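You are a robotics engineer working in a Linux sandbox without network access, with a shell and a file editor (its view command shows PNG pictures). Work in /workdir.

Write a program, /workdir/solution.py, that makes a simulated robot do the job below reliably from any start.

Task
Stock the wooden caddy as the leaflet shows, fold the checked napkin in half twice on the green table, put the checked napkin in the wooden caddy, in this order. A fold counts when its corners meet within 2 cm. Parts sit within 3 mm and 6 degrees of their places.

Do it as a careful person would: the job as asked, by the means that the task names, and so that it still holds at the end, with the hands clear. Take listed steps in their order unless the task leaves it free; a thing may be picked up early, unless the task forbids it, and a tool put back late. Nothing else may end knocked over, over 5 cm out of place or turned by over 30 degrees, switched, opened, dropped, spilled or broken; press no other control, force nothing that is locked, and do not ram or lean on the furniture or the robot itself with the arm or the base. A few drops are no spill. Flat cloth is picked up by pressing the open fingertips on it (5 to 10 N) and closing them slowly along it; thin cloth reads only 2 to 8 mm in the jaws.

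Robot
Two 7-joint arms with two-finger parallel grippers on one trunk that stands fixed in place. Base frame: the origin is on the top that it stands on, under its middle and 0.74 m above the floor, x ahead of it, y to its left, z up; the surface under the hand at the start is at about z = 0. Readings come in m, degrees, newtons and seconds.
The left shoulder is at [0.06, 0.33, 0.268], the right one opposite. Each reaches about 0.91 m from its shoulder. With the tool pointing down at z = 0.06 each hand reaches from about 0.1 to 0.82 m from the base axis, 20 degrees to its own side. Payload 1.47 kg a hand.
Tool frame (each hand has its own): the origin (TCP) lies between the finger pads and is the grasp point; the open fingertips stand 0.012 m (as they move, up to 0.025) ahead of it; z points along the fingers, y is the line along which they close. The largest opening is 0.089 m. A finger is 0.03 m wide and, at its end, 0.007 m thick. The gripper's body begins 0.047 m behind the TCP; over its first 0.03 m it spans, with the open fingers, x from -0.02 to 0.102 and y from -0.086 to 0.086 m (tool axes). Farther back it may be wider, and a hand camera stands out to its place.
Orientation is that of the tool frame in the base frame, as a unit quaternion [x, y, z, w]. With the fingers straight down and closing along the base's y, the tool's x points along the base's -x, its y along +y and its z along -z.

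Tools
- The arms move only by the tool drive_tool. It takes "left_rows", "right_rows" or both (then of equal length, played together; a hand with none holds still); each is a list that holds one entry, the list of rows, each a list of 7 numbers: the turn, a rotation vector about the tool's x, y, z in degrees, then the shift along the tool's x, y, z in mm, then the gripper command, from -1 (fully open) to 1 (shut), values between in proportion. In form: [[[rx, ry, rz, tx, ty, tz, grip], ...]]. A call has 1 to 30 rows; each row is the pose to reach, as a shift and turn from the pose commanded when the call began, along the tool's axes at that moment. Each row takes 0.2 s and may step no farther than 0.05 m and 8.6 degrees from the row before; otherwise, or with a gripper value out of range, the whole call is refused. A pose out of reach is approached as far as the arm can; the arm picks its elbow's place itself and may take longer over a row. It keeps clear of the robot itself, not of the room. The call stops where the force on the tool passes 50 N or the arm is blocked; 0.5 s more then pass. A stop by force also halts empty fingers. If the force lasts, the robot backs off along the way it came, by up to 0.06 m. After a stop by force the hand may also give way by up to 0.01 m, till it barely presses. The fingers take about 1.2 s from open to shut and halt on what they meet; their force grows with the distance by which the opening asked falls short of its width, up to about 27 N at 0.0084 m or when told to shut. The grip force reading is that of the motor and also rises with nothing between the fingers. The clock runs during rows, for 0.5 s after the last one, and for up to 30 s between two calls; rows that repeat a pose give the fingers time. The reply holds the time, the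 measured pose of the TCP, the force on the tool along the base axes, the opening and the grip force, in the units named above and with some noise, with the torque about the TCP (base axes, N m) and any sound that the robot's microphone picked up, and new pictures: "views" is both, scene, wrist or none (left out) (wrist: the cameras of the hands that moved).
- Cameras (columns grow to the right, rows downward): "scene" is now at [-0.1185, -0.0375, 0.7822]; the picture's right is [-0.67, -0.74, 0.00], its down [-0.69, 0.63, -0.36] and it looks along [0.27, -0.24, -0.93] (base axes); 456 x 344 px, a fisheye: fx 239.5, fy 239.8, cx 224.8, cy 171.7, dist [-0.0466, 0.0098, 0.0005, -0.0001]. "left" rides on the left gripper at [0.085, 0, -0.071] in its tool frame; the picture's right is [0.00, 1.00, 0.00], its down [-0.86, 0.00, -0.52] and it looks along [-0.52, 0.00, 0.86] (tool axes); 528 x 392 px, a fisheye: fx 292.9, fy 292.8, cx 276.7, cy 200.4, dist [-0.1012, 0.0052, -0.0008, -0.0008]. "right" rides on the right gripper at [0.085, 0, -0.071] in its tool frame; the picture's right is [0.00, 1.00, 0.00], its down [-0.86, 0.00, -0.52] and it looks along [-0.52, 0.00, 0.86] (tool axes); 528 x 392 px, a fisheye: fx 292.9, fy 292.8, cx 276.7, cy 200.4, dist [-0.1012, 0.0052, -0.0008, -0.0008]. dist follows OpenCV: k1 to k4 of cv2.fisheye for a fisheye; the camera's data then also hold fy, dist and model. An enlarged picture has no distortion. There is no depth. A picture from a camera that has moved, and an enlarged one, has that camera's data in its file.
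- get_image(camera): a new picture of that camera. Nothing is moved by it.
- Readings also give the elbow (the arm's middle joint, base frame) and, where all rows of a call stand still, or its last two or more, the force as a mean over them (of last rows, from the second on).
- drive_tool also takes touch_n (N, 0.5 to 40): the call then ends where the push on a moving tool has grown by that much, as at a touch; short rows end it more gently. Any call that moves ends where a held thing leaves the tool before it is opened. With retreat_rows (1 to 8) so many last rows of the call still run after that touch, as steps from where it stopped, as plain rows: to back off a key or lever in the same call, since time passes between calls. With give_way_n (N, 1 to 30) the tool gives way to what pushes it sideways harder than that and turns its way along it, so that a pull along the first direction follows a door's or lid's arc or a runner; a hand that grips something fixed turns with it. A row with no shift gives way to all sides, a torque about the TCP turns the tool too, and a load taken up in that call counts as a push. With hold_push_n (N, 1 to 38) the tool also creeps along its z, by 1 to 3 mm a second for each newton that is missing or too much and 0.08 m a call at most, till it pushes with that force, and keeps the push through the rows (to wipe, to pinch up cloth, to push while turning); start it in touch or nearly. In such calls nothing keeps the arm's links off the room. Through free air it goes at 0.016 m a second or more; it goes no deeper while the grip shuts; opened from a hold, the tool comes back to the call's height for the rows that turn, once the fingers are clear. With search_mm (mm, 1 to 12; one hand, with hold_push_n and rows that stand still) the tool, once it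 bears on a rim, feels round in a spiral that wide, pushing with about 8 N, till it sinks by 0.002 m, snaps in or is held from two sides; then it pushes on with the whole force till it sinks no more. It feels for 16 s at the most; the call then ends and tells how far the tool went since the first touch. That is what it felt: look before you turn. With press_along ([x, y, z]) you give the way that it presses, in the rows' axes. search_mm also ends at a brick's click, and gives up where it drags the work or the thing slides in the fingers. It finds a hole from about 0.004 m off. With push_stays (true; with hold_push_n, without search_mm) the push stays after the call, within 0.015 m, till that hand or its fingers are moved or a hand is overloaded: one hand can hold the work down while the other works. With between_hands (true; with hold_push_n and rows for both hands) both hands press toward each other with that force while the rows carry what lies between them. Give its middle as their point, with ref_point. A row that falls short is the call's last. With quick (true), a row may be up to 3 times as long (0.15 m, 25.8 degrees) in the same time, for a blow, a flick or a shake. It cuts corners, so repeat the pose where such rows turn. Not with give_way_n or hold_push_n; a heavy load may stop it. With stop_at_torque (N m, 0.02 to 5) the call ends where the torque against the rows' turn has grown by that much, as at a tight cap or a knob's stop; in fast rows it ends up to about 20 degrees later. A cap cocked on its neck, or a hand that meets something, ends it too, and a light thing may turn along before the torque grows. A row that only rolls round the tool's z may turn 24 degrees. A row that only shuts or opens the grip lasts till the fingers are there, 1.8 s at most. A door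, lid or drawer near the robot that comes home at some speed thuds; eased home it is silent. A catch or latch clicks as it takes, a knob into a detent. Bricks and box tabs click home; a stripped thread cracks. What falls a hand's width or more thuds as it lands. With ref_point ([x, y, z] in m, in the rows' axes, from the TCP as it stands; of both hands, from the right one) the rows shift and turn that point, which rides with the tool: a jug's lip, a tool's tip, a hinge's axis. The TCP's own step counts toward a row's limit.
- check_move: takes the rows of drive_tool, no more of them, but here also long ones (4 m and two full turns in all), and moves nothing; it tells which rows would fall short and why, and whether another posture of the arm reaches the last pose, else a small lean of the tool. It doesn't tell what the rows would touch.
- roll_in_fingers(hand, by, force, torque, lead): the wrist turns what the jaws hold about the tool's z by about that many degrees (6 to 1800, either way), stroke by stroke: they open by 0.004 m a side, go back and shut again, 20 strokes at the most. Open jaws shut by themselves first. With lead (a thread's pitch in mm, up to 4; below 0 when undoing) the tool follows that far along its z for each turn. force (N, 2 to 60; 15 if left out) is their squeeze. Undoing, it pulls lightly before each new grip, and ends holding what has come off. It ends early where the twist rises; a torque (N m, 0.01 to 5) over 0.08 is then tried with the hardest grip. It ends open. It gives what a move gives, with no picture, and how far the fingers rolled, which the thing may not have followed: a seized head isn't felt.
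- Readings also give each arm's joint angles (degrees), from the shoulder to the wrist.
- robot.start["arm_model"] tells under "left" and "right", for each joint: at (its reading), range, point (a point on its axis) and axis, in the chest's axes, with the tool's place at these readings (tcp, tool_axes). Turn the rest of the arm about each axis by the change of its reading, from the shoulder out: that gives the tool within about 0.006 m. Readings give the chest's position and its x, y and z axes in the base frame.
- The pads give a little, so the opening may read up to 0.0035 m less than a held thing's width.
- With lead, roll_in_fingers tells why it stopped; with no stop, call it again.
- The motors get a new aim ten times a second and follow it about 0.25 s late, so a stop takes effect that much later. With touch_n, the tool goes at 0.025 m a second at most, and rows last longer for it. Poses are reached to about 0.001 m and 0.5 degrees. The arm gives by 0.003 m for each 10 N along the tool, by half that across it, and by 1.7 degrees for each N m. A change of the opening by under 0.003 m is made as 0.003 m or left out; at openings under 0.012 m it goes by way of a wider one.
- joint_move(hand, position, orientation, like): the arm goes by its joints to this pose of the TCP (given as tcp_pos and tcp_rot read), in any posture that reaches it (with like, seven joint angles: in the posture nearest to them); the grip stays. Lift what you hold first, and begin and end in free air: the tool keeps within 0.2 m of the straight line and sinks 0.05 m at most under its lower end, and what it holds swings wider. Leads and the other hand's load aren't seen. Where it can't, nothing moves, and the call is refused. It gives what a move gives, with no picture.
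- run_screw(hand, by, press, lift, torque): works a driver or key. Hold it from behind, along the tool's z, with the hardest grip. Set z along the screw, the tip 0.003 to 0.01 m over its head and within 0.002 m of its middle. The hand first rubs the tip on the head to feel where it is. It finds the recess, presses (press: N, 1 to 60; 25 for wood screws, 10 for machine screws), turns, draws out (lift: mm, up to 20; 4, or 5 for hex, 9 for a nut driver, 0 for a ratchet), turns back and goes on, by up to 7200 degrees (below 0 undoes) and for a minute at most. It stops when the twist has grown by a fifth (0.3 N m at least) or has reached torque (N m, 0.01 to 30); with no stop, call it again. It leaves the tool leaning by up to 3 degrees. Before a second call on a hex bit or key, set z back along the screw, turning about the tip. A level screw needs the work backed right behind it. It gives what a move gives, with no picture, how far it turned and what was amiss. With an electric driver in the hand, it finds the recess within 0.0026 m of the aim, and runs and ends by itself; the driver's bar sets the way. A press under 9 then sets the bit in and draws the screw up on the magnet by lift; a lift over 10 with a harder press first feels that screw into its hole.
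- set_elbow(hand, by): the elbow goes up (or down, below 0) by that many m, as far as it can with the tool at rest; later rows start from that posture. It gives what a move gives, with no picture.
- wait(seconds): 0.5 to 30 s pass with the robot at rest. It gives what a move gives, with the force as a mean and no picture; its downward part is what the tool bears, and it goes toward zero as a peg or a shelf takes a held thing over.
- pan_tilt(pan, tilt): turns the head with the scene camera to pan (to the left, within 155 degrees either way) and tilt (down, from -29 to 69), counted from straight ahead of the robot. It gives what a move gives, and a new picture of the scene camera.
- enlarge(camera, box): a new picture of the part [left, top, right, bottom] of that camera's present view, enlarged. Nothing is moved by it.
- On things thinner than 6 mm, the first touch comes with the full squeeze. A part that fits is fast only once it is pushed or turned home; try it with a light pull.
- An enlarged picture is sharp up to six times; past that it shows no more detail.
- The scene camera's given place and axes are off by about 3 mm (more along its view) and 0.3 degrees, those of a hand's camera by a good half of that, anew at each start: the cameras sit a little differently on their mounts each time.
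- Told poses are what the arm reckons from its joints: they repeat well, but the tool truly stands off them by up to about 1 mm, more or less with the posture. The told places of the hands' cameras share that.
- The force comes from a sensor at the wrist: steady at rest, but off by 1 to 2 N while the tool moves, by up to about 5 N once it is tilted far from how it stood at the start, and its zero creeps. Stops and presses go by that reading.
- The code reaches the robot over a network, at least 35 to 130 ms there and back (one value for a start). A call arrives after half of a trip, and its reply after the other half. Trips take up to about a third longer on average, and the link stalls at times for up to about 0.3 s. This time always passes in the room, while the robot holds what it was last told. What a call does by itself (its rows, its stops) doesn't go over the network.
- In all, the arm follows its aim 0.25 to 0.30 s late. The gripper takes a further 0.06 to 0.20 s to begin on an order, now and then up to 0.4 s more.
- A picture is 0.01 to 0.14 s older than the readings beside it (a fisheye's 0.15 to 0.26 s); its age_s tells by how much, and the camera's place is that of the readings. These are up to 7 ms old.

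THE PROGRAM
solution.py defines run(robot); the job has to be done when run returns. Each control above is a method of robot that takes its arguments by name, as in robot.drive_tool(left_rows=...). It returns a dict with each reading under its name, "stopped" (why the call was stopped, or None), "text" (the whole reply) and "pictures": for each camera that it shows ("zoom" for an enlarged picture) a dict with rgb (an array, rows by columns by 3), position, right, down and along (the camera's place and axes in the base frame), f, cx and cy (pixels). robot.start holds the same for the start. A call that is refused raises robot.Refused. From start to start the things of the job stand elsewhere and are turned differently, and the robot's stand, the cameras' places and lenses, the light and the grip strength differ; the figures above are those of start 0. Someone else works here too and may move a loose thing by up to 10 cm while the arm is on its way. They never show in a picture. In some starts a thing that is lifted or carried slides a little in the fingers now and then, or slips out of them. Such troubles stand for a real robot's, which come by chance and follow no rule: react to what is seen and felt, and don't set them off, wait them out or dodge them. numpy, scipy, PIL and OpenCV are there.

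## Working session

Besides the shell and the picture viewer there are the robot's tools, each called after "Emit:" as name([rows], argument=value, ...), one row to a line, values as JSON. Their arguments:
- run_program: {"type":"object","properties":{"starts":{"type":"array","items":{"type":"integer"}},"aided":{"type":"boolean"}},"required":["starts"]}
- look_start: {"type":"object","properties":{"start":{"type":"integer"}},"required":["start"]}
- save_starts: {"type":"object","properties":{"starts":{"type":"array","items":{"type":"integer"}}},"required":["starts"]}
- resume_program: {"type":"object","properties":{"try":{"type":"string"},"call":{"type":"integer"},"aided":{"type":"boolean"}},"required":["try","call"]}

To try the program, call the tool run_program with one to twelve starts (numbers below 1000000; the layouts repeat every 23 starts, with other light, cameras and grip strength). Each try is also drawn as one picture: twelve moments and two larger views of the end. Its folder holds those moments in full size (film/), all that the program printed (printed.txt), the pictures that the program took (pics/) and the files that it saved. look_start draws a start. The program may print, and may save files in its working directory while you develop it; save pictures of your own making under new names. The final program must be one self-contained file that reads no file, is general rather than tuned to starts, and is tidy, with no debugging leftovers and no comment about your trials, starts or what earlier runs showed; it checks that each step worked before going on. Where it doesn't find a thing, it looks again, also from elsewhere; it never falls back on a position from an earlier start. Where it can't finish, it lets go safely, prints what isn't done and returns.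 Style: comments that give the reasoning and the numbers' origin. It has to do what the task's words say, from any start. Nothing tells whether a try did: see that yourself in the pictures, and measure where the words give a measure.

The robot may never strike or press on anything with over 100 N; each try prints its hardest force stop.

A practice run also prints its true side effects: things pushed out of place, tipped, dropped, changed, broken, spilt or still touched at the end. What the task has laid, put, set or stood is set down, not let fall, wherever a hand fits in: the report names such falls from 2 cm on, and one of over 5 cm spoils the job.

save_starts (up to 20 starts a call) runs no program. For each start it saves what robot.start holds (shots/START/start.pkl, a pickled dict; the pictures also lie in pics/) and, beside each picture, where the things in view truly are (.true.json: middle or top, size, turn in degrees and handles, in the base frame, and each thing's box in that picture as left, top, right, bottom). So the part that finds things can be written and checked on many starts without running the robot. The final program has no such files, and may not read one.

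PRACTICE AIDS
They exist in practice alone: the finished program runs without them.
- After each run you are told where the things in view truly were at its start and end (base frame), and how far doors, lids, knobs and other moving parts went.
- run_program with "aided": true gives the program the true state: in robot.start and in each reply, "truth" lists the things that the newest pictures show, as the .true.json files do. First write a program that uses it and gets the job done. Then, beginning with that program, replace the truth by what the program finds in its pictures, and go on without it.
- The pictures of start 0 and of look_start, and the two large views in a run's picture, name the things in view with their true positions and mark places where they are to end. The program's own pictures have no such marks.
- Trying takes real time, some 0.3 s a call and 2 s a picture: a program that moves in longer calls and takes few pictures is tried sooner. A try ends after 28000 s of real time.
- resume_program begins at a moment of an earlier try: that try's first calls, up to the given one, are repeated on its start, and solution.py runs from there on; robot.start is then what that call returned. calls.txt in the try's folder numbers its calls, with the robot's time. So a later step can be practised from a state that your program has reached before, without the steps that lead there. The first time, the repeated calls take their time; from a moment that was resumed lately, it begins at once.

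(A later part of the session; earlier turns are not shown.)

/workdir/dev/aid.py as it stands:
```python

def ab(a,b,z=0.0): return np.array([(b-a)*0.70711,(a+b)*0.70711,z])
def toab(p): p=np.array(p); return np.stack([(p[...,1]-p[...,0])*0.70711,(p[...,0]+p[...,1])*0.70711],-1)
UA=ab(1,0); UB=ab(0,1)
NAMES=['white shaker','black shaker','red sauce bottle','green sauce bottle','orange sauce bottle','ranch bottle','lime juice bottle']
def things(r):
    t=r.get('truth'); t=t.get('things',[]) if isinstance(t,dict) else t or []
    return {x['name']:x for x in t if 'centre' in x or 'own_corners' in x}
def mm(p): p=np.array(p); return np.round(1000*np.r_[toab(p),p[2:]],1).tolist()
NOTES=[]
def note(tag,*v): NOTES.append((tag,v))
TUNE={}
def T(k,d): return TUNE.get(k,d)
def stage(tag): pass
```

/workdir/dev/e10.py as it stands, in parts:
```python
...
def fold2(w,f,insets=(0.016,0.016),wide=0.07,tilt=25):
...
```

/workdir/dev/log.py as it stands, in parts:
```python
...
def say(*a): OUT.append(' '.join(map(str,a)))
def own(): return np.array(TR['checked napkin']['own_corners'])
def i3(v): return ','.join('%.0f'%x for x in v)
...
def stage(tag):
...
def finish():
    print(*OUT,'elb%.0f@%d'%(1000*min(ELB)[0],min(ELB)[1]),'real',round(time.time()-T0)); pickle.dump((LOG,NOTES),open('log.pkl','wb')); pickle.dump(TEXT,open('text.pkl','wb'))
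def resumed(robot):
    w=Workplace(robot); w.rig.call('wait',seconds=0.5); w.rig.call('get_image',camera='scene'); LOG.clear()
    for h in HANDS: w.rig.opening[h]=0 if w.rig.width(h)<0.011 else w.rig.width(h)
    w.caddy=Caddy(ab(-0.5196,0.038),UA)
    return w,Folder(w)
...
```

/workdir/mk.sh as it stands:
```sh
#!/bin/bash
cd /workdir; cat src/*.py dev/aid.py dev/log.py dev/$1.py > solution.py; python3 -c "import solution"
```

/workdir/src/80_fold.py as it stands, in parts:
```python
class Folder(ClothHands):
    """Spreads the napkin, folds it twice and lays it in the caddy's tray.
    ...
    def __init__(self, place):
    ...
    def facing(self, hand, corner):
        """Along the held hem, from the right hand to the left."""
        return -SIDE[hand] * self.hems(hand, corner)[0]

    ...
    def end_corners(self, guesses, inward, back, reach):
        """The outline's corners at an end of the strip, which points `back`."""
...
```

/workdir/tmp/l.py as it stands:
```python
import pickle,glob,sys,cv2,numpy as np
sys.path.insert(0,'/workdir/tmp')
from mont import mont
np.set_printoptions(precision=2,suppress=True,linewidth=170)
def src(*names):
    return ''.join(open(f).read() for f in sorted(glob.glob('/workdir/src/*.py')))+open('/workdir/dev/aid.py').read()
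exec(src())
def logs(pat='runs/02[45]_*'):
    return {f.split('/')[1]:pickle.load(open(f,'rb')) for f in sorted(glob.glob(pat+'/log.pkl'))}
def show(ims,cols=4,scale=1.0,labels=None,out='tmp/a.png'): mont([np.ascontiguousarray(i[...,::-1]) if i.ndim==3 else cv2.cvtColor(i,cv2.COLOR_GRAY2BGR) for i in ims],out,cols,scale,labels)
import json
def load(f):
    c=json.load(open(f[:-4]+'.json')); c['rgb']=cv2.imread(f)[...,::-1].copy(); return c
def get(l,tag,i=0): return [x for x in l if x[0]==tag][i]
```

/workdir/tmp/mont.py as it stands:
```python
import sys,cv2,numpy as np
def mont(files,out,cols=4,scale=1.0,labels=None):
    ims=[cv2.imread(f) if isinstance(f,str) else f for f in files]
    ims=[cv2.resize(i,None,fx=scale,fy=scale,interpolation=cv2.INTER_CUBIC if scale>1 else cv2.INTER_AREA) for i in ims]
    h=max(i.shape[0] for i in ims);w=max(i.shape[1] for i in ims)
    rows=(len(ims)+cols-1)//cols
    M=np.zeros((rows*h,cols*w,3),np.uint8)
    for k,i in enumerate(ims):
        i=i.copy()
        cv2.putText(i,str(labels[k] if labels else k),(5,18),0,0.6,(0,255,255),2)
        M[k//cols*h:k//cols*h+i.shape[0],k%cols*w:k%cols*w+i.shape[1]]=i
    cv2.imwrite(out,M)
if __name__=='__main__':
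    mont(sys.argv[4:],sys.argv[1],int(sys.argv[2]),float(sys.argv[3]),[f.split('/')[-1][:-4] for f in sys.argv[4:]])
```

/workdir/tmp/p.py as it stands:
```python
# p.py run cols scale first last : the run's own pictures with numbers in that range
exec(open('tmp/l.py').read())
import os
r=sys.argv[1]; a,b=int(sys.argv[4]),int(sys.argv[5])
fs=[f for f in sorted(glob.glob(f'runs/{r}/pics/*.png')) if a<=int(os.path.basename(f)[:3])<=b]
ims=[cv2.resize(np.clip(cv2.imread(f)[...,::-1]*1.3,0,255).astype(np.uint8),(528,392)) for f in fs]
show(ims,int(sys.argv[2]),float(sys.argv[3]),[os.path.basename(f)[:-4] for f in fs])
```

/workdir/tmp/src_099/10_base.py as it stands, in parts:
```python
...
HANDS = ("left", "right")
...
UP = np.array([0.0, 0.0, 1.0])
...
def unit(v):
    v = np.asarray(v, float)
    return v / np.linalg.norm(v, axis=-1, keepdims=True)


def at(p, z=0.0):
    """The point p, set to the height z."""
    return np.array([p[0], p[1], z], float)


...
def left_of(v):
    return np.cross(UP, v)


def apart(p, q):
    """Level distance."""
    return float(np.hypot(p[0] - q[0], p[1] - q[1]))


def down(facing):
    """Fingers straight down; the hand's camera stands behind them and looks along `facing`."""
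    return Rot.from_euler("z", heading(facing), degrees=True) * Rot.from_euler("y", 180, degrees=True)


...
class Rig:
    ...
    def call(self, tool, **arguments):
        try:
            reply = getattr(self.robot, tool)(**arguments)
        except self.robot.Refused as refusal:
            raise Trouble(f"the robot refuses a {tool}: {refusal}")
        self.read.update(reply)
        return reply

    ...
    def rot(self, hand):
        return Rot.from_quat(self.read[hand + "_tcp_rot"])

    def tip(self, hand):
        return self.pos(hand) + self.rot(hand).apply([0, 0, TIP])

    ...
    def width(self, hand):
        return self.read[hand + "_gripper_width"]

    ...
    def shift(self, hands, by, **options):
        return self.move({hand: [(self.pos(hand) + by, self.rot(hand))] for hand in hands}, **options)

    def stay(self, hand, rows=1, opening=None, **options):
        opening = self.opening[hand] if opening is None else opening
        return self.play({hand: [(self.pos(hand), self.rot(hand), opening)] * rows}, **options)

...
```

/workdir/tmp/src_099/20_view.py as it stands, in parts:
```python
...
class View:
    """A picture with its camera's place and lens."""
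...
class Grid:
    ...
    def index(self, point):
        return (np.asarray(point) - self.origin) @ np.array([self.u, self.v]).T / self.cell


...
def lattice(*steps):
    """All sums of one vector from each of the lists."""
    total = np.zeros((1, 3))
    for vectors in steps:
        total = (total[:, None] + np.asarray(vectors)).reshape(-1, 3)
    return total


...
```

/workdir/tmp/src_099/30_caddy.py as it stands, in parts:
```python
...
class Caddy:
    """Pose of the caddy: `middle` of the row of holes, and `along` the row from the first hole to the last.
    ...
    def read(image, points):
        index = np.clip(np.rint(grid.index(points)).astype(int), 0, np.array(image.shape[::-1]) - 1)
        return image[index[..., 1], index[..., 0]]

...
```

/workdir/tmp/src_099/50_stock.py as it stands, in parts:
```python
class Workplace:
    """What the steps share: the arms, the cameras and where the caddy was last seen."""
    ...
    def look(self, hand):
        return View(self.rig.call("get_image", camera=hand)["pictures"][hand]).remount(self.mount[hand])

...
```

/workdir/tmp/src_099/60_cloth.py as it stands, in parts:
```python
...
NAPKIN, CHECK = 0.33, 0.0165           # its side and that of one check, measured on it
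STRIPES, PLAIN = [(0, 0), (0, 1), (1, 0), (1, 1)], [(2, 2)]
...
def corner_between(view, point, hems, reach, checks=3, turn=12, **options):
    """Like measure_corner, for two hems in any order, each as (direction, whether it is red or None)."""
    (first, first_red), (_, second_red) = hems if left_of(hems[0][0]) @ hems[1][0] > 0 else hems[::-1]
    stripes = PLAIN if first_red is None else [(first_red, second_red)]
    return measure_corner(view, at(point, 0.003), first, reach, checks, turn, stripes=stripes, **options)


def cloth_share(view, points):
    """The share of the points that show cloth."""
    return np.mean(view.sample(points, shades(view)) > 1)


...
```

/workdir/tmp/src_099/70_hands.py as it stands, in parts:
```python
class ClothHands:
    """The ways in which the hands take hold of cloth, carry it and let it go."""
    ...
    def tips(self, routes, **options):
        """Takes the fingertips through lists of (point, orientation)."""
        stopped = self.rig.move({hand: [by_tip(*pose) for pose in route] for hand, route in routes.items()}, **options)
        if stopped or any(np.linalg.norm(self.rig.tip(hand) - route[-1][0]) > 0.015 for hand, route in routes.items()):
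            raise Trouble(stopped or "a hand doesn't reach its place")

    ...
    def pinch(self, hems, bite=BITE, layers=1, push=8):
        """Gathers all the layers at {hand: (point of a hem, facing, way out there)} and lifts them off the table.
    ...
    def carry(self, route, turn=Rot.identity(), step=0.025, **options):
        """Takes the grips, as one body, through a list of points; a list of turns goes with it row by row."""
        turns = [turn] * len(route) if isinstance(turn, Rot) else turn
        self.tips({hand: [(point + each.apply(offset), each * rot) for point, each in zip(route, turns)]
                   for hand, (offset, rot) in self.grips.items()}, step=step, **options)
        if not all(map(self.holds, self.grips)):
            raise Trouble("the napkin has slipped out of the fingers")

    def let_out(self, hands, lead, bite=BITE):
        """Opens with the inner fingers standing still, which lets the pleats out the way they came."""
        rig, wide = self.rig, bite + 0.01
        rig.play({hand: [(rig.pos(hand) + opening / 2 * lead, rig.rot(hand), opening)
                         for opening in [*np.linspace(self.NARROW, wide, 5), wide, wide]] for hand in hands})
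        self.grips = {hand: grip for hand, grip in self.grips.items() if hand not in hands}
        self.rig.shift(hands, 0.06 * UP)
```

View /workdir/tmp/a.png

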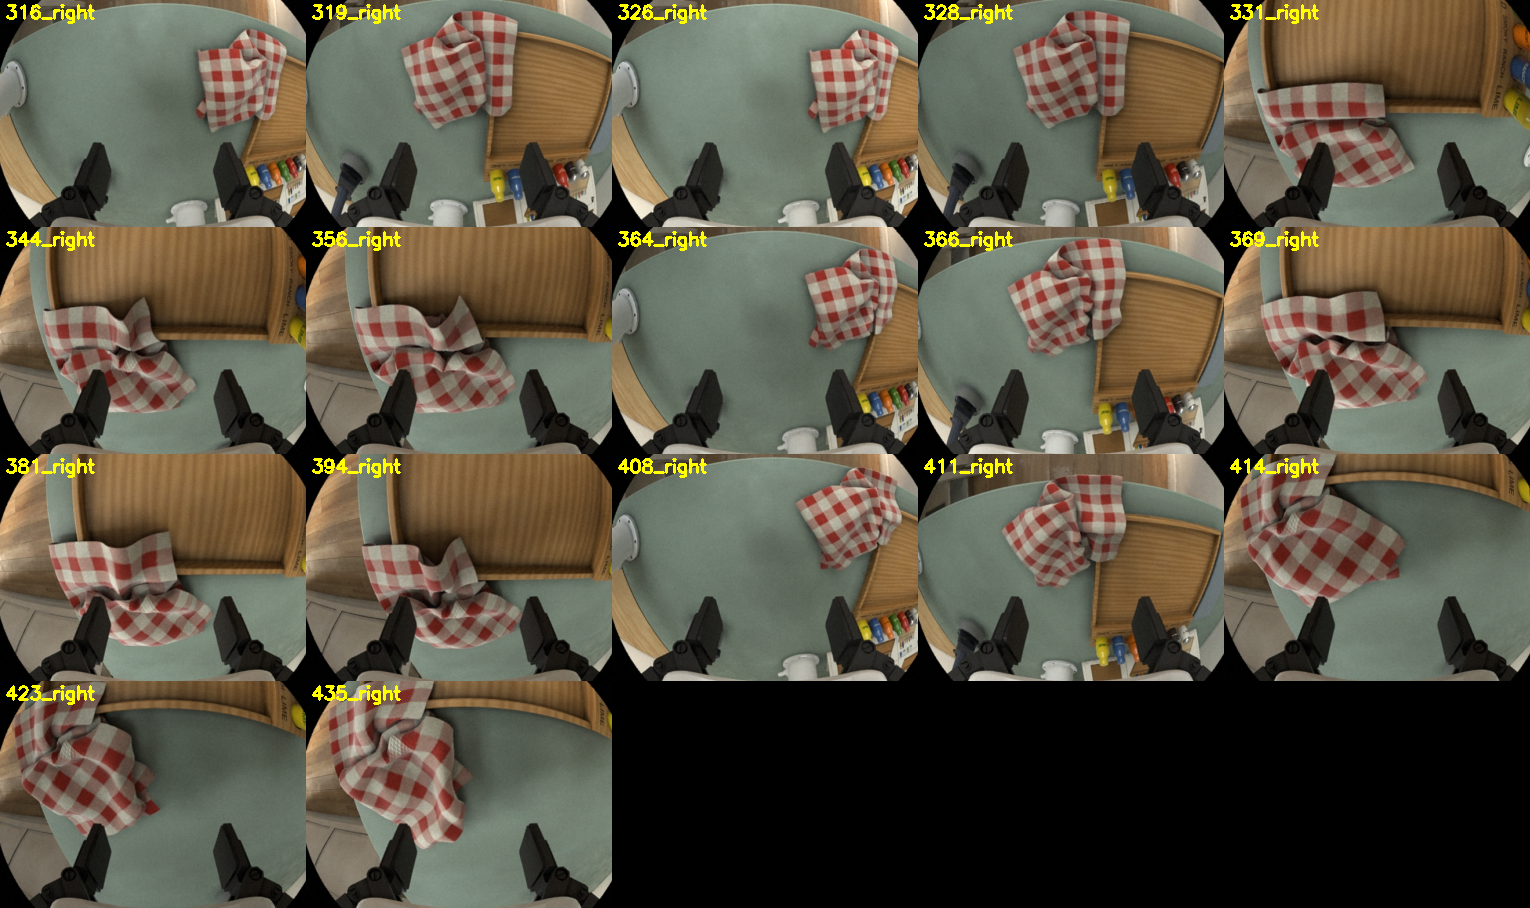

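View /workdir/runs/100_start125/film.png

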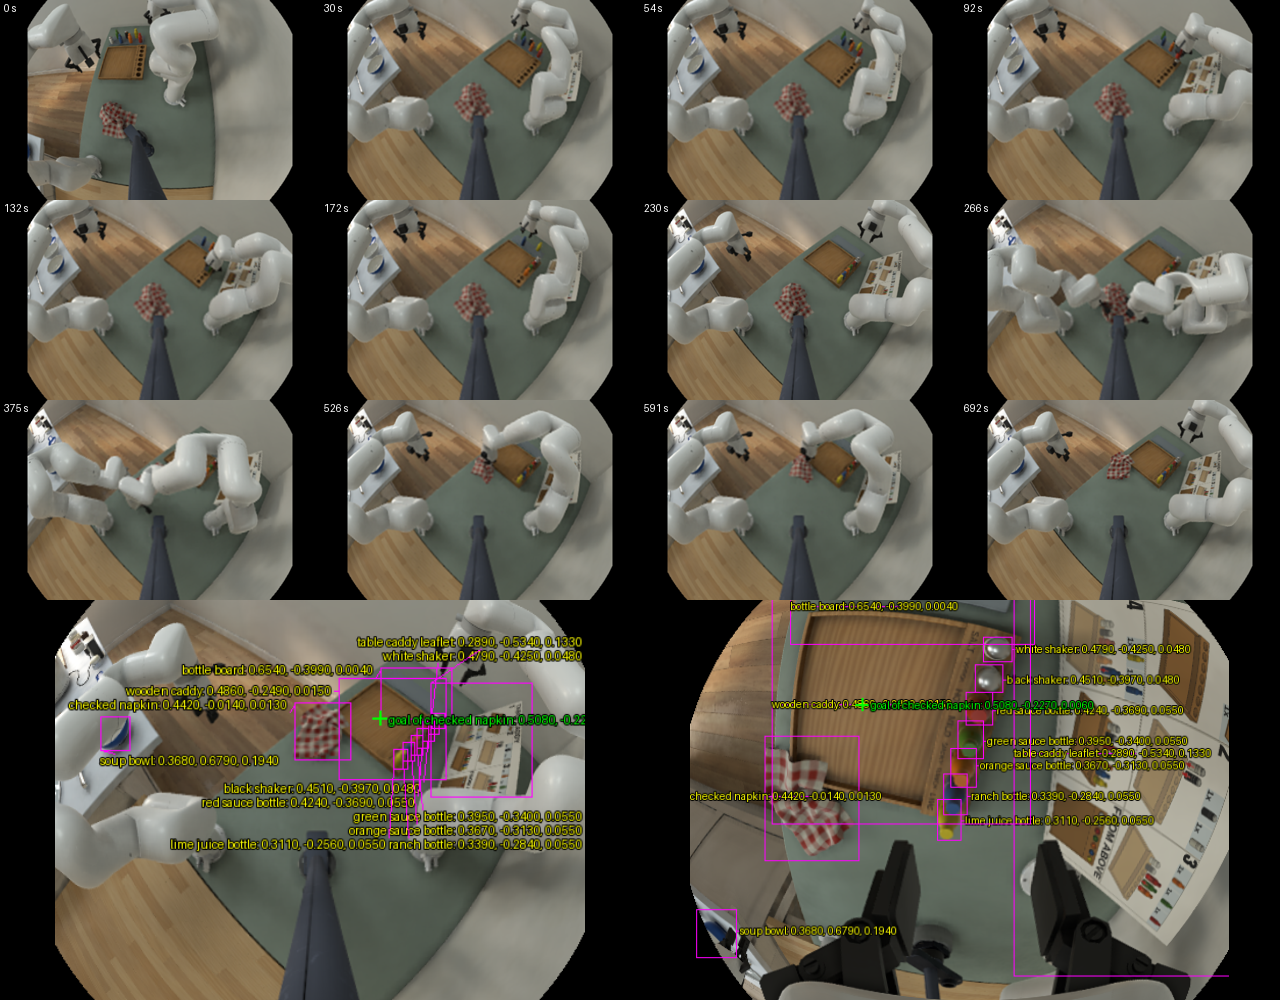

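```bash
cd /workdir && cat > tmp/st.py <<'E'
import glob,re,sys,pickle
for f in sorted(glob.glob('runs/*/printed.txt')):
    n=int(f.split('/')[1][:3])
    if not int(sys.argv[1])<=n<=int(sys.argv[2]): continue
    s=open(f).read()
    if 'fold1@' not in s: continue
    s=s[s.index('fold1@'):]
    tok=re.findall(r'fold1@\d+ \S+ \S+|lw[\d.]+|rw[\d.]+|over [\d.]+|pinched2 \S+ \S+|stray [\d.]+|AFRESH \S+ \S+ \S+|fold2@\d+|M\d+',s)
    print(f.split('/')[1][:3]+'_'+f.split('start')[1].split('/')[0],' '.join(re.sub(r'fold1@\d+','F1',re.sub(r'fold2@\d+','F2',t)).replace('stray ','s').replace('over ','o').replace('pinched2 ','p') for t in tok)[:330])
E
python3 tmp/st.py 72 99; cat dev/res.py dev/e4.py
```

```text
072_71 F1 -1,4 -4,5 lw3.6 rw4.3 o0.00 p1,1,1 -4,1,0 F2 M15 rw12.7 M16 M11
072_72 F1 1,6 -3,4 lw3.7 rw4.4 o0.00 p1,1,2 -3,1,0 F2 M15 rw4.8 M16 M9
072_73 F1 -1,4 -4,4 lw3.8 rw4.6 o0.00 p0,-1,2 -4,1,0 F2 M18 rw4.9 M23 M19
072_74 F1 -2,2 -4,2 lw4.1 rw4.8 o0.00 p1,-1,3 -5,5,0 F2 M21 rw4.8 M21 M14
072_75 F1 -2,2 -5,-2 lw3.6 rw4.3 o0.00 p1,1,2 -4,-4,0 F2 M12 rw14.4 M13 M10
072_76 F1 1,4 3,-6 lw4.0 rw4.0 o0.00 p1,1,2 1,-6,0 F2 M16 rw5.3 M16 M11
072_77 F1 -1,3 -4,-3 lw4.5 rw4.5 o0.00 p1,-2,1 -4,-3,0 F2 M11 rw6.4 M11 M7
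072_78 F1 -2,5 -5,-4 lw3.6 rw0.0 o1.00 p-1,3,1 -4,-3,0 lw3.6 rw4.0 o0.00 p-0,3,5 -5,-4,0 F2 M15 rw5.3 M15 M12
072_79 F1 0,1 -3,4 lw4.3 rw2.4 o0.76 p-39,-9,26 -4,1,0 lw3.6 rw2.9 o0.00 p1,-5,3 -3,1,0 F2 M24 rw5.3 M22 M19
072_80 F1 -1,4 -4,-1 lw4.0 rw4.0 o0.00 p1,-1,2 -3,-1,0 F2 M16 rw11.7 M15 M14
081_81 F1 -1,4 -3,-4 lw3.6 rw3.2 o0.00 p1,-6,-5 -3,-3,0 s13.3 s13.2 s19.2 s15.0 s14.1 F2 M68 rw6.5 M72 M67
081_82 F1 0,7 -4,1 AFRESH the corners don't
081_83 F1 -2,1 -6,-1 lw4.4 rw5.2 o0.00 p0,-1,2 -5,-2,0 s12.9 s11.0 s8.9 F2 M9 rw5.2 M9 M6
081_84 F1 -2,6 -3,4 lw3.7 rw3.9 o0.00 p0,1,2 -4,5,0 s8.8 s5.8 F2 M8 rw6.9 M7 M7
081_85 F1 -1,-1 -4,1 lw4.4 rw4.0 o0.00 p1,-1,2 -4,4,0 s9.5 s7.6 s6.6 F2 M8 rw4.8 M7 M6
081_87 F1 -1,0 -3,-1 lw4.1 rw4.3 o0.00 p0,-1,2 -3,-1,0 s8.6 s9.3 s8.1 F2 M10 rw4.8 M10 M6
081_88 F1 -0,4 -5,4 lw3.5 rw4.0 o0.00 p1,-1,1 -5,1,0 s9.8 s6.3 F2 M8 rw4.8 M8 M6
082_100 F1 3,6 1,-13 lw4.0 rw2.3 o0.24 p-34,-8,28 2,-13,0 lw4.0 rw2.3 o1.00 p-33,-6,26 3,-13,0 lw4.0 rw4.0 o0.00 p1,1,1 7,-18,0 s18.7 s17.8 s18.2 s16.6 s17.5 AFRESH the strip doesn't AFRESH the napkin's corner AFRESH the napkin's corner
082_91 F1 -1,2 -3,-3 lw3.5 rw4.0 o0.00 p-0,3,2 -3,-3,0 s4.3 F2 M6 rw4.8 M7 M4
082_92 F1 -1,6 -5,5 lw3.5 rw3.8 o0.00 p1,1,2 -5,1,0 s11.6 s3.6 F2 M8 rw4.9 M6 M7
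082_93 F1 0,1 -4,2 lw4.0 rw3.6 o0.00 p-0,4,4 -3,1,0 lw3.6 rw4.3 o0.00 p1,4,3 -2,1,0 s10.5 s7.4 s9.9 s7.1 F2 M9 rw4.8 M10 M7
082_94 F1 -1,1 -4,-1 lw3.9 rw4.3 o0.00 p1,-0,1 -4,-3,0 s10.4 s10.6 s9.6 s9.0 F2 M11 rw3.5 M12 M12 rw4.7 M12 M14
082_95 F1 -2,5 -4,6 lw3.5 rw4.6 o0.00 p0,0,4 -3,1,0 s7.0 s5.2 F2 M8 rw5.3 M6 M4
082_96 F1 -1,6 -3,1 lw3.6 rw4.0 o0.00 p1,1,2 -4,1,0 s7.9 s4.0 F2 M5 rw6.8 M6 M6
082_97 F1 -1,4 -3,3 lw4.3 rw2.9 o0.00 p-1,-1,3 -5,1,0 lw4.1 rw4.1 o0.00 p0,1,2 -5,1,0 s11.7 s11.3 s10.2 s10.2 F2 M12 rw4.8 M13 M11
082_98 F1 -1,3 -6,1 lw3.5 rw4.6 o0.00 p0,0,3 -5,2,0 s10.8 s7.8 s7.9 F2 M10 rw4.9 M11 M5
082_99 F1 -1,6 -4,-4 lw3.5 rw4.0 o0.00 p0,1,2 -3,-3,0 s6.7 s4.1 F2 M8 rw4.7 M9 M4
086_100 F1 -4,1 -8,8 lw4.0 rw4.0 o0.00 p1,-2,5 -6,5,0 s12.4 s7.9 s8.1 F2 M10 rw5.0 M10 M8
086_101 F1 -2,-1 -6,1 lw4.9 rw3.2 o0.00 p0,-1,3 -5,1,0 lw4.3 rw4.0 o0.00 p0,1,1 -5,1,0 s10.3 s8.6 s8.2 F2 M12 rw4.9 M10 M8
086_102 F1 0,1 -4,7 lw4.8 rw2.7 o0.00 p1,-2,2 -3,1,0 lw4.0 rw3.6 o0.00 p1,-1,3 -3,1,0 lw6.1 rw4.8 o0.00 p1,-2,4 0,-3,0 s9.6 s7.9 s7.3 F2 M18 rw8.0 M17 M20
086_69 F1 -4,4 -6,6 lw4.1 rw4.3 o0.00 p1,-1,2 -5,4,0 s11.7 s9.7 s8.9 F2 M10 rw4.3 M10 M8
086_70 F1 -1,5 -4,1 lw4.3 rw4.1 o0.00 p0,4,4 -4,1,0 s9.9 s5.3 F2 M6 rw6.0 M6 M6
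086_79 F1 -1,-1 -5,1 lw4.1 rw4.3 o0.00 p1,-2,1 -4,1,0 s11.3 s7.7 s7.3 F2 M9 rw4.8 M11 M5
086_81 F1 -6,6 -8,9 lw4.0 rw4.0 o0.00 p0,-1,5 -7,6,0 s10.3 s8.9 s7.4 F2 M13 rw4.7 M11 M9
086_93 F1 -4,6 -7,7 lw4.0 rw4.3 o0.00 p0,-3,2 -6,1,0 s12.0 s7.2 s8.1 F2 M9 rw4.8 M10 M9
086_94 F1 -6,-3 -6,6 lw3.9 rw3.9 o0.00 p1,-5,1 -7,3,0 s11.6 s6.4 F2 M11 rw4.3 M9 M7
086_97 F1 -4,-1 -7,6 lw4.3 rw4.3 o0.00 p1,-2,2 -4,6,0 s8.9 s6.6 F2 M9 rw4.8 M9 M8
089_103 F1 -5,-1 -6,5 lw4.0 rw13.2 o0.00 p-5,-4,17 -6,8,1 lw10.7 rw12.0 o0.00 p-1,-1,13 -7,7,0 lw5.3 rw3.2 o0.00 p0,6,3 -6,1,0 s12.2 s9.8 s9.3 s9.1 F2 M13 rw5.3 M15 M11
089_86 F1 -6,-6 -8,4 lw2.0 rw12.5 o0.00 p-3,-6,24 -6,4,0 lw4.8 rw12.5 o0.00 p-10,-6,19 -6,4,0 lw4.8 rw11.2 o0.00 p-7,-3,18 -5,4,0 lw8.8 rw10.8 o0.00 p-2,1,14 -5,4,0 AFRESH I can't pinch
099_104 F1 -5,-4 -8,6 lw4.1 rw3.5 o0.00 p0,-3,3 -7,4,0 lw4.3 rw3.2 o0.00 p0,0,4 -7,3,0 lw4.3 rw3.5 o0.00 p0,4,4 -6,1,0 s16.8 s12.9 s12.7 s12.3 s12.9 AFRESH the strip doesn't lw4.1 rw4.3 o0.00 p0,3,2 1,-6,0 s10.0 s9.3 s9.2 s8.6 F2 M11 rw5.9 M13 M9
099_105 F1 -4,4 -6,7 lw3.6 rw5.2 o0.00 p1,-1,3 -6,3,0 s12.6 s10.0 s8.7 F2 M12 rw4.9 M12 M8
099_106 F1 -6,3 -6,4 lw3.9 rw4.4 o0.00 p1,-4,3 -8,5,0 s8.8 s6.9 F2 M14 rw4.4 M12 M13
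099_107 F1 -4,6 -7,4 lw4.0 rw4.7 o0.00 p1,1,1 -7,1,0 s14.2 s8.6 s7.4 F2 M10 rw4.5 M10 M7
099_108 F1 -6,1 -7,6 lw4.5 rw4.5 o0.00 p1,-2,4 -7,3,0 s12.3 s10.1 s9.2 s8.4 F2 M11 rw6.0 M10 M8
099_109 F1 -6,-4 -7,-1 lw4.9 rw2.7 o0.00 p0,8,14 -7,0,1 lw4.3 rw11.6 o0.16 p-11,4,20 -7,0,1 lw4.3 rw4.1 o0.00 p0,11,9 -7,-1,0 lw4.3 rw3.2 o0.00 p-0,11,9 -4,-4,0 s15.1 s13.6 s12.8 s12.6 s11.6 F2 M18 rw4.9 M19 M13
099_110 F1 -6,4 -8,7 lw4.1 rw4.3 o0.00 p0,-1,4 -7,4,0 s11.0 s7.2 s6.9 F2 M9 rw10.1 M9 M8
099_111 F1 -5,4 -6,5 lw4.1 rw4.1 o0.00 p1,-2,4 -8,2,0 s8.2 s7.0 s7.4 F2 M13 rw4.8 M11 M9
099_112 F1 -8,6 -7,8 lw4.3 rw2.3 o0.00 p-1,-1,29 -8,9,1 lw4.3 rw12.5 o0.00 p-4,1,13 -8,7,0 lw5.2 rw3.2 o0.00 p0,7,4 -8,3,0 s15.7 s11.0 s10.1 s9.8 F2 M13 rw6.1 M13 M8
099_113 F1 -6,4 -8,5 lw3.9 rw4.3 o0.00 p1,-2,4 -6,2,0 s12.6 s10.9 s9.9 s9.9 F2 M11 rw4.7 M11 M8
099_114 F1 -7,-0 -6,4 lw4.1 rw4.3 o0.00 p1,-2,5 -7,4,1 s9.6 s7.9 s8.2 F2 M9 rw5.2 M8 M6
099_115 F1 -4,1 -6,1 lw4.1 rw4.1 o0.00 p0,-1,4 -6,1,0 s8.6 s7.1 s7.6 F2 M8 rw4.8 M8 M5
def st(rig,tag,h='right'):
    rig.call('get_image',camera='scene'); C=own(); t=rig.tip(h); say(f'\n {tag}',i3([1000*(C[k]-t)@UA for k in (3,0,2,1)]),'b',i3([1000*(C[k]-t)@UB for k in (3,0,2,1)]))
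def folder(robot):
    w=Workplace(robot); w.rig.call('wait',seconds=0.5); w.rig.call('get_image',camera='scene'); LOG.clear()
    for h in HANDS: w.rig.opening[h]=0 if w.rig.width(h)<0.011 else w.rig.width(h)
    w.caddy=Caddy(ab(-0.5196,0.038),UA); return w,Folder(w)

def run(robot):
    try:
        w=Workplace(robot); w.unfold_arms(); w.find_caddy(); s=Stocker(w); s.calibrate()
        v=int(abs(robot.start['left_tcp_pos'][0])*1e4+robot.start['pictures']['scene']['f']*100)%len(PARAM); TUNE.update(PARAM[v]); say(PARAM[v])
        f=Folder(w); f.stow(f.fold())
    except Trouble as e: say('TROUBLE',e)
    except Exception: say(traceback.format_exc()[-600:])
    finish()
```

```bash
cd /workdir && cat > dev/e24.py <<'E'

def run(robot):
    try:
        w,f=resumed(robot) if False else (None,None)
        w=Workplace(robot); rig=w.rig; say(robot.start['text'][-700:])
        for h in HANDS: rig.opening[h]=0
        w.caddy=Caddy(ab(-0.5196,0.038),UA)
        f=Folder.__new__(Folder); ClothHands.__init__(f,w); f.near,f.far='right','left'; f.out=UB; f.side=UA; f.lead=-UA
        out=rig.facing('right'); back=left_of(out)
        now=at(rig.tip('left')+rig.tip('right'))/2; middle=now+0.1*back; drop=f.DROP
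        f.grips={h:(at(rig.tip(h)-now),rig.rot(h)) for h in HANDS}
        f.way_back=[at(middle-a*back,z) for a,z in [(0.38, drop + 0.05), (0.35, drop), (0.25, drop - 0.04), (0.15, 0.16), (0.06, 0.07), (0.02, 0.03)]]
        say(mm(middle),mm(back))
        for h in HANDS: w.look(h)
        try: f.carry([at(now,drop+0.045)]+f.way_back)
        except Trouble as e: say('T',e)
        for h in HANDS: w.look(h)
        rig.call('get_image',camera='scene')
    except Exception: say(traceback.format_exc()[-600:])
    finish()
E
./mk.sh e24
```

```text
(no output)
```

Emit:
resume_program(try="100_start125", call=264, aided=true)

```text
start 125: the program ran to its end; ended at 446 s after 7 calls; force stops 0; side effects: napkin is still touched; picture: runs/101_start125/film.png
truly, at the start (base frame, m): white shaker middle [0.717, -0.297, 0.048], turned 135.0 degrees; black shaker middle [0.674, -0.419, 0.048], turned 135.0 degrees; red sauce bottle middle [0.552, -0.462, 0.055], turned 135.0 degrees; green sauce bottle middle [0.729, -0.364, 0.055], turned 135.0 degrees; orange sauce bottle middle [0.607, -0.407, 0.055], turned 135.0 degrees; ranch bottle middle [0.662, -0.352, 0.055], turned 135.0 degrees; lime juice bottle middle [0.619, -0.474, 0.055], turned 135.0 degrees; checked napkin middle [0.194, 0.027, 0.014], its own corners [[0.247, 0.031, 0.001], [0.231, -0.055, 0.004], [0.12, -0.092, 0.001], [0.168, 0.155, 0.001]], 35% lying open; green table top [0.214, -0.26, 0.0], turned 135.0 degrees; wooden caddy top [0.508, -0.227, 0.006], turned 135.0 degrees; table caddy leaflet middle [0.297, -0.539, 0.133], turned 148.0 degrees; wooden caddy middle [0.486, -0.249, 0.015], turned 135.0 degrees; bottle board middle [0.654, -0.399, 0.004],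 turned 135.0 degrees
truly, at the end (base frame, m): white shaker middle [0.479, -0.425, 0.048], turned 134.0 degrees; black shaker middle [0.451, -0.397, 0.048], turned 135.0 degrees; red sauce bottle middle [0.424, -0.369, 0.055], turned 135.0 degrees; green sauce bottle middle [0.395, -0.34, 0.055], turned 135.0 degrees; orange sauce bottle middle [0.367, -0.313, 0.055], turned 135.0 degrees; ranch bottle middle [0.339, -0.284, 0.055], turned 135.0 degrees; lime juice bottle middle [0.311, -0.256, 0.055], turned 135.0 degrees; checked napkin middle [0.437, -0.06, 0.139], its own corners [[0.369, -0.111, 0.263], [0.433, -0.141, 0.007], [0.429, -0.143, 0.007], [0.37, -0.11, 0.266]], 12% lying open; green table top [0.214, -0.26, 0.0], turned 135.0 degrees; wooden caddy top [0.508, -0.227, 0.006], turned 135.0 degrees; wooden caddy middle [0.486, -0.249, 0.015], turned 135.0 degrees
h: 0.0044
left_grasp_force: 8.5
left_joint angles: [-10.1, -31.5, 34.0, 119.4, 17.0, 87.6, 63.9]
left_elbow: [-0.0489, 0.2808, 0.541]
right_tcp_pos: [0.2392, 0.0341, 0.3547]
right_tcp_rot: [-0.384, 0.923, 0.0, -0.001]
right_force: [0.0, -0.6, -0.1]
right_wrist_torque: [0.06, -0.06, 0.0]
right_gripper_width: 0.0039
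right_grasp_force: 28.3
right_joint angles: [126.2, -24.2, -49.6, 109.9, -18.1, 86.5, -144.9]
right_elbow: [0.145, -0.378, 0.549]
left joints allow a turn about the tool's z of: [260.0, -90.0]
right joints allow a turn about the tool's z of: [330.0, -60.0]
chest position: [-0.0, 0.0, 0.268]
chest axes: [[1.0, 0.0, 0.0], [0.0, 1.0, 0.0], [0.0, 0.0, 1.0]]
head pan, tilt: [-0.1, 68.8] [-50.4, 260.0, 0.0] [1000.0, -3.1, 0.0] short@3 T a hand doesn't reach its place elb-208@4 real 844
```

```bash
cd /workdir; python3 - <<'E'
import pickle
T=pickle.load(open('runs/101_start125/text.pkl','rb'))
for t in T[2:4]: print(t[0],t[2],t[4]); print('\n'.join(l for l in t[3].split('\n') if not l.startswith(('chest','head')))[:1500])
E
```

```text
drive_tool [30, 30] {'left': ([-428.9, 328.8, 372.0], [32.2, 50.4, 40.8, 20.5, -33.0, 112.9, 91.6], 0.0044), 'right': ([-426.3, 194.1, 371.9], [116.7, -45.0, -59.6, 103.0, -38.3, 101.0, -167.4], 0.0039)}
clock: 442.6
left_tcp_pos: [0.5358, -0.0708, 0.372]
left_tcp_rot: [0.924, 0.382, -0.001, 0.002]
left_force: [0.2, -0.1, 0.3]
left_wrist_torque: [0.01, 0.03, -0.01]
left_gripper_width: 0.0044
left_grasp_force: 8.7
left_joint angles: [32.2, 50.4, 40.8, 20.5, -33.0, 112.9, 91.6]
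left_elbow: [0.2541, 0.1669, 0.4242]
left hand out of reach, approached as far as the arm can: row 13 (row 13: the arm is stretched; short by 0.008 m and 0.0 degrees)
right_tcp_pos: [0.4387, -0.1642, 0.3719]
right_tcp_rot: [-0.385, 0.923, 0.0, -0.001]
right_force: [-0.5, -0.5, -0.1]
right_wrist_torque: [0.05, -0.13, -0.02]
right_gripper_width: 0.0039
right_grasp_force: 28.1
right_joint angles: [116.7, -45.0, -59.6, 103.0, -38.3, 101.0, -167.4]
right_elbow: [0.1851, -0.4779, 0.4941]
left joints allow a turn about the tool's z of: [270.0, -80.0]
right joints allow a turn about the tool's z of: [360.0, -30.0]
drive_tool [6, 6] {'left': ([-343.9, 327.8, 287.5], [-7.7, 18.3, 55.6, 92.7, -15.4, 77.0, 94.9], 0.0044), 'right': ([-340.1, 193.7, 287.6], [117.2, -46.7, -59.2, 121.6, -38.6, 87.6, -155.2], 0.0039)}
clock: 445.4
left_tcp_pos: [0.475, -0.0114, 0.2875]
left_tcp_rot: [0.924, 0.382, 0.001, 0.002]
left_force: [0.0, -0.1, 0.2]
left_wrist_torque: [0.01, 0.0, 0.0]
left_gripper_width: 0.0044
left_grasp_force: 8.6
left_joint angles: [-7.7, 18.3, 55.6, 92.7, -15.4, 77.0, 94.9]
left_elbow: [0.1851, 0.303, 0.537]
right_tcp_pos: [0.3775, -0.1035, 0.2876]
right_tcp_rot: [-0.384, 0.923, 0.0, -0.001]
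right_force: [-0.1, -0.6, 0.2]
right_wrist_torque: [0.06, -0.07, 0.0]
right_gripper_width: 0.0039
right_grasp_force: 28.1
right_joint angles: [117.2, -46.7, -59.2, 121.6, -38.6, 87.6, -155.2]
right_elbow: [0.189, -0.483, 0.4891]
left joints allow a turn about the tool's z of: [300.0, -80.0]
right joints allow a turn about the tool's z of: [360.0, -40.0]
```

```bash
cd /workdir && cat > tmp/t1.py <<'E'
exec(open('tmp/l.py').read())
import os
def stray(f):
    view=View(load(f)); out=UB; back=UA
    c=corner_between(view,ab(-0.13,0.17),[(out,None),(-back,None)],0.04,2)
    best=None
    for st in STRIPES:
        top=corner_between(view,at(c.point)+0.01*(out-back),[(-back,st[0]),(out,st[1])],0.014,4,8,rim=0)
        if best is None or top.misfit<best.misfit: best=top
    beside = lattice([best.point], np.linspace(-0.04, -0.02, 5)[:, None] * back, np.linspace(-0.04, 0, 81)[:, None] * out)
    print(os.path.basename(f),mm(c.point),mm(best.point),'%.2f'%best.misfit,'%.1f'%(40*cloth_share(view,beside)))
for n in (275,282,288,295,301): stray(f'runs/100_start125/pics/{n}_right.png')
E
python3 tmp/t1.py; ls runs/100_start123/pics | grep png | tail -62 | tr '\n' ' '; python3 tmp/p.py 100_start123 6 0.48 235 400
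```

```text
275_right.png [-134.6, 212.1, 3.0] [-154.2, 210.5, 3.0] 0.26 16.5
282_right.png [-130.9, 207.5, 3.0] [-153.8, 227.2, 3.0] 0.29 27.8
288_right.png [-133.9, 206.8, 3.0] [-155.6, 224.6, 3.0] 0.30 26.6
295_right.png [-133.1, 207.9, 3.0] [-152.9, 207.1, 3.0] 0.30 10.2
301_right.png [-132.4, 207.2, 3.0] [-154.0, 224.0, 3.0] 0.29 26.8
128_right.png 131_right.png 139_right.png 147_right.png 149_right.png 151_right.png 160_right.png 168_right.png 172_scene.png 174_scene.png 178_scene.png 180_scene.png 181_zoom.png 184_right.png 191_right.png 194_left.png 196_left.png 213_right.png 220_right.png 233_left.png 234_right.png 242_right.png 245_left.png 246_right.png 254_right.png 259_left.png 260_right.png 268_right.png 272_left.png 273_right.png 279_right.png 284_left.png 285_right.png 296_right.png 308_right.png 311_left.png 312_right.png 320_right.png 324_left.png 325_right.png 332_right.png 337_left.png 338_right.png 349_right.png 354_left.png 355_right.png 356_right.png 360_left.png 361_right.png 362_right.png 367_left.png 368_right.png 369_right.png 373_left.png 374_right.png 375_right.png 379_left.png 380_right.png 381_right.png 390_right.png 392_right.png 404_right.png 
```

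View /workdir/tmp/a.png

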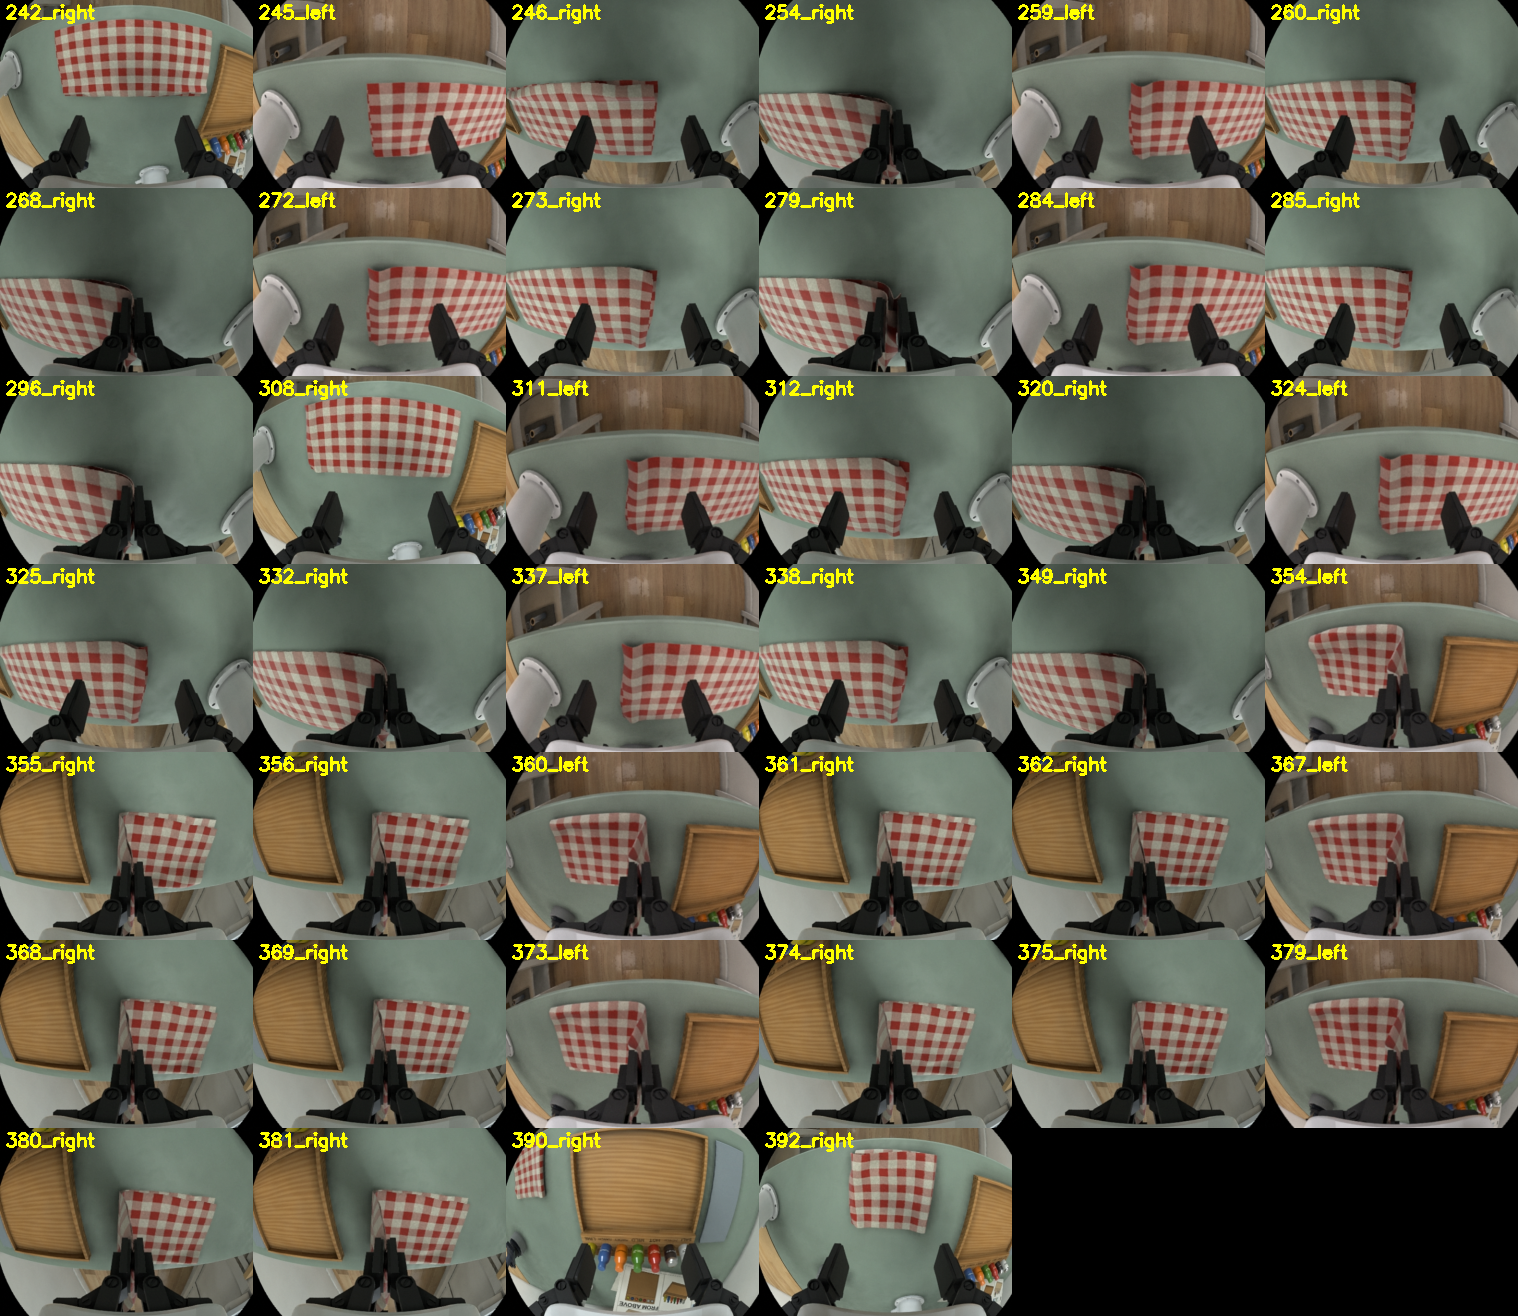

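```bash
cd /workdir && for r in 100_start120 100_start123 100_start125 099_start104 099_start109 099_start112; do echo $r $(awk '$1>180 && $1<225 {printf "%s%s ", $1, substr($4,1,1)}' runs/$r/calls.txt | grep -o "[0-9]*j [0-9]*d [0-9]*g [0-9]*j [0-9]*d [0-9]*g [0-9]*g"); done; cat mkp.sh; cat dev/e22.py dev/e23.py
```

```text
100_start120 204j 205d 206g 207j 208d 209g 210g
100_start123 207j 208d 209g 210j 211d 212g 213g
100_start125 206j 207d 208g 209j 210d 211g 212g
099_start104 207j 208d 209g 210j 211d 212g 213g
099_start109 209j 210d 211g 212j 213d 214g 215g
099_start112 207j 208d 209g 210j 211d 212g 213g
#!/bin/bash
cd /workdir; cat src/*.py dev/aid.py dev/log.py dev/$1.py > solution.py; echo "PARAM=$2" >> solution.py; python3 -c "import solution"
def run(robot):
    try:
        w=Workplace(robot); rig=w.rig; rig.call('wait',seconds=0.5)
        rig.opening['left']=0; rig.opening['right']=0.046
        f=ClothHands(w); hand='right'
        facing=rig.facing(hand); out=left_of(facing); wide=0.046; rise=PARAM.get('rise',0.0006)
        def rot(o): return lean(down(facing), out, min(12, np.degrees(rise / (o + 0.009))))
        tip, give = rig.tip(hand), rig.rot(hand) * rot(wide).inv()
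        rows = [(*by_tip(tip - (wide - o) / 2 * out, give * rot(o)), o) for o in np.linspace(wide, f.NARROW, int(wide / 0.0045))]
        p=rows[1:] + [(*rows[-1][:2], 0)] * 2
        rig.play({'right':p},hold_push_n=PARAM.get('push',8)); w.look('right'); say(rig.width(hand))
        for o,z in PARAM['way']:
            f.tips({hand: [(at(rig.tip(hand)+o*out, z), down(facing))]},step=0.01); w.look('right')
    except Exception: say(traceback.format_exc()[-600:])
    finish()
def run(robot):
    try:
        w=Workplace(robot); rig=w.rig; rig.call('wait',seconds=0.5)
        rig.opening['left']=0; rig.opening['right']=0.08
        f=Folder.__new__(Folder); ClothHands.__init__(f,w); hand='right'; w.caddy=Caddy(ab(-0.5196,0.038),UA)
        facing=rig.facing(hand); out=left_of(facing)
        c=Corner(np.array([0.072,-0.117,0.003]),-out,(0,0),0)
        def see(c):
            view = f.look_at(hand, c.inside(CHECK), f.facing(hand, c))
            c = measure_corner(view, c.point, c.first, 0.02, 2)
            wider = measure_corner(view, c.point, c.first, 0.003, 4, 4, stripes=[c.stripes]); say('%.2f %.2f'%(c.misfit,wider.misfit),mm(c.point),'%.0f'%heading(wider.second))
            return wider
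        c=see(c)
        along,inward=f.hems(hand,c)
        f.rub(hand,c.point+0.012*along+0.065*inward,along,3,-0.015*along)
        c=see(c)
        along,inward=f.hems(hand,c)
        f.pinch({hand: (c.point + f.INSET * along, along, -inward)}); rig.shift([hand],0.012*UP); w.look(hand)
    except Exception: say(traceback.format_exc()[-600:])
    finish()
```

```bash
cd /workdir && cat > dev/e25.py <<'E'

def setup(robot):
    w=Workplace(robot); rig=w.rig; rig.call('get_image',camera='scene'); rig.call('get_image',camera='right'); LOG.clear()
    for h in HANDS: rig.opening[h]=rig.width(h)
    w.caddy=Caddy(ab(-0.5196,0.038),UA)
    f=Folder.__new__(Folder); ClothHands.__init__(f,w); f.near,f.far='right','left'; f.out=UB; f.side=UA; f.lead=-UA
    f.brink=ab(-0.183,0.375); f.red_hem=PARAM.get('rh',0); f.red_side={'right':PARAM.get('rs',0),'left':1-PARAM.get('rs',0)}
    C=own(); back=unit(at(C[0]-C[1])); out=left_of(back)*np.sign(left_of(back)@UB)
    return w,rig,f,back,out
def true_end(rig,back,out):
    rig.call('get_image',camera='right'); C=own()[[0,3]]
    return (C@back).max()*back+(C@out).min()*out
def run(robot):
    try:
        w,rig,f,back,out=setup(robot); inward={'right':out,'left':-out}; P=PARAM
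        e=true_end(rig,back,out); ends={'right':e,'left':e+0.165*out}; C=own(); say('F1',i3(mm(C[3]-C[0])),i3(mm(C[2]-C[1])))
        def see():
            f.tips({h:[(at(ends[h]-0.02*back+0.01*inward[h],0.07),down(inward[h]))] for h in HANDS},rest=2,opening=0.08)
            ends['left']=f.end_corners({'left':ends['left']},inward,back,0.02)['left']; ends['right']=true_end(rig,back,out)
            rig.call('enlarge',camera='right',box=[170,130,370,280]); C=own(); say('F',i3(mm(C[3]-C[0])))
        see()
        for da,db,push,ma,mb in P.get('rubs',[]):
            spot=ends['right']-da*back+db*out
            f.tips({'right':[(at(spot,z),down(out)) for z in (0.05,0.02,0.009)]},opening=P.get('op',0.013))
            rig.stay('right',7,hold_push_n=push)
            if ma or mb: rig.shift(['right'],ma*back+mb*out,step=0.004,hold_push_n=push)
            rig.shift(['right'],0.04*UP)
        if P.get('rubs'): see()
        for k in range(P.get('n',1)):
            spare=apart(ends['right'],ends['left'])-f.HANDS_APART
            ni=P.get('inset',CHECK); insets={'left':min(CHECK,spare-ni),'right':ni}
            f.pinch({h:(ends[h]+i*inward[h],inward[h],back) for h,i in insets.items()},P.get('bite',0.04),2,P.get('push',8))
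            rig.shift(HANDS,0.02*UP,rest=1); w.look('right'); say('W%.1f'%(1000*rig.width('right'))); stage('pinched2')
            if k+1<P.get('n',1): f.let_out(HANDS,back); see()
    except Exception: say(traceback.format_exc()[-600:])
    finish()
E
./mkp.sh e25 "{}"
```

```text
(no output)
```

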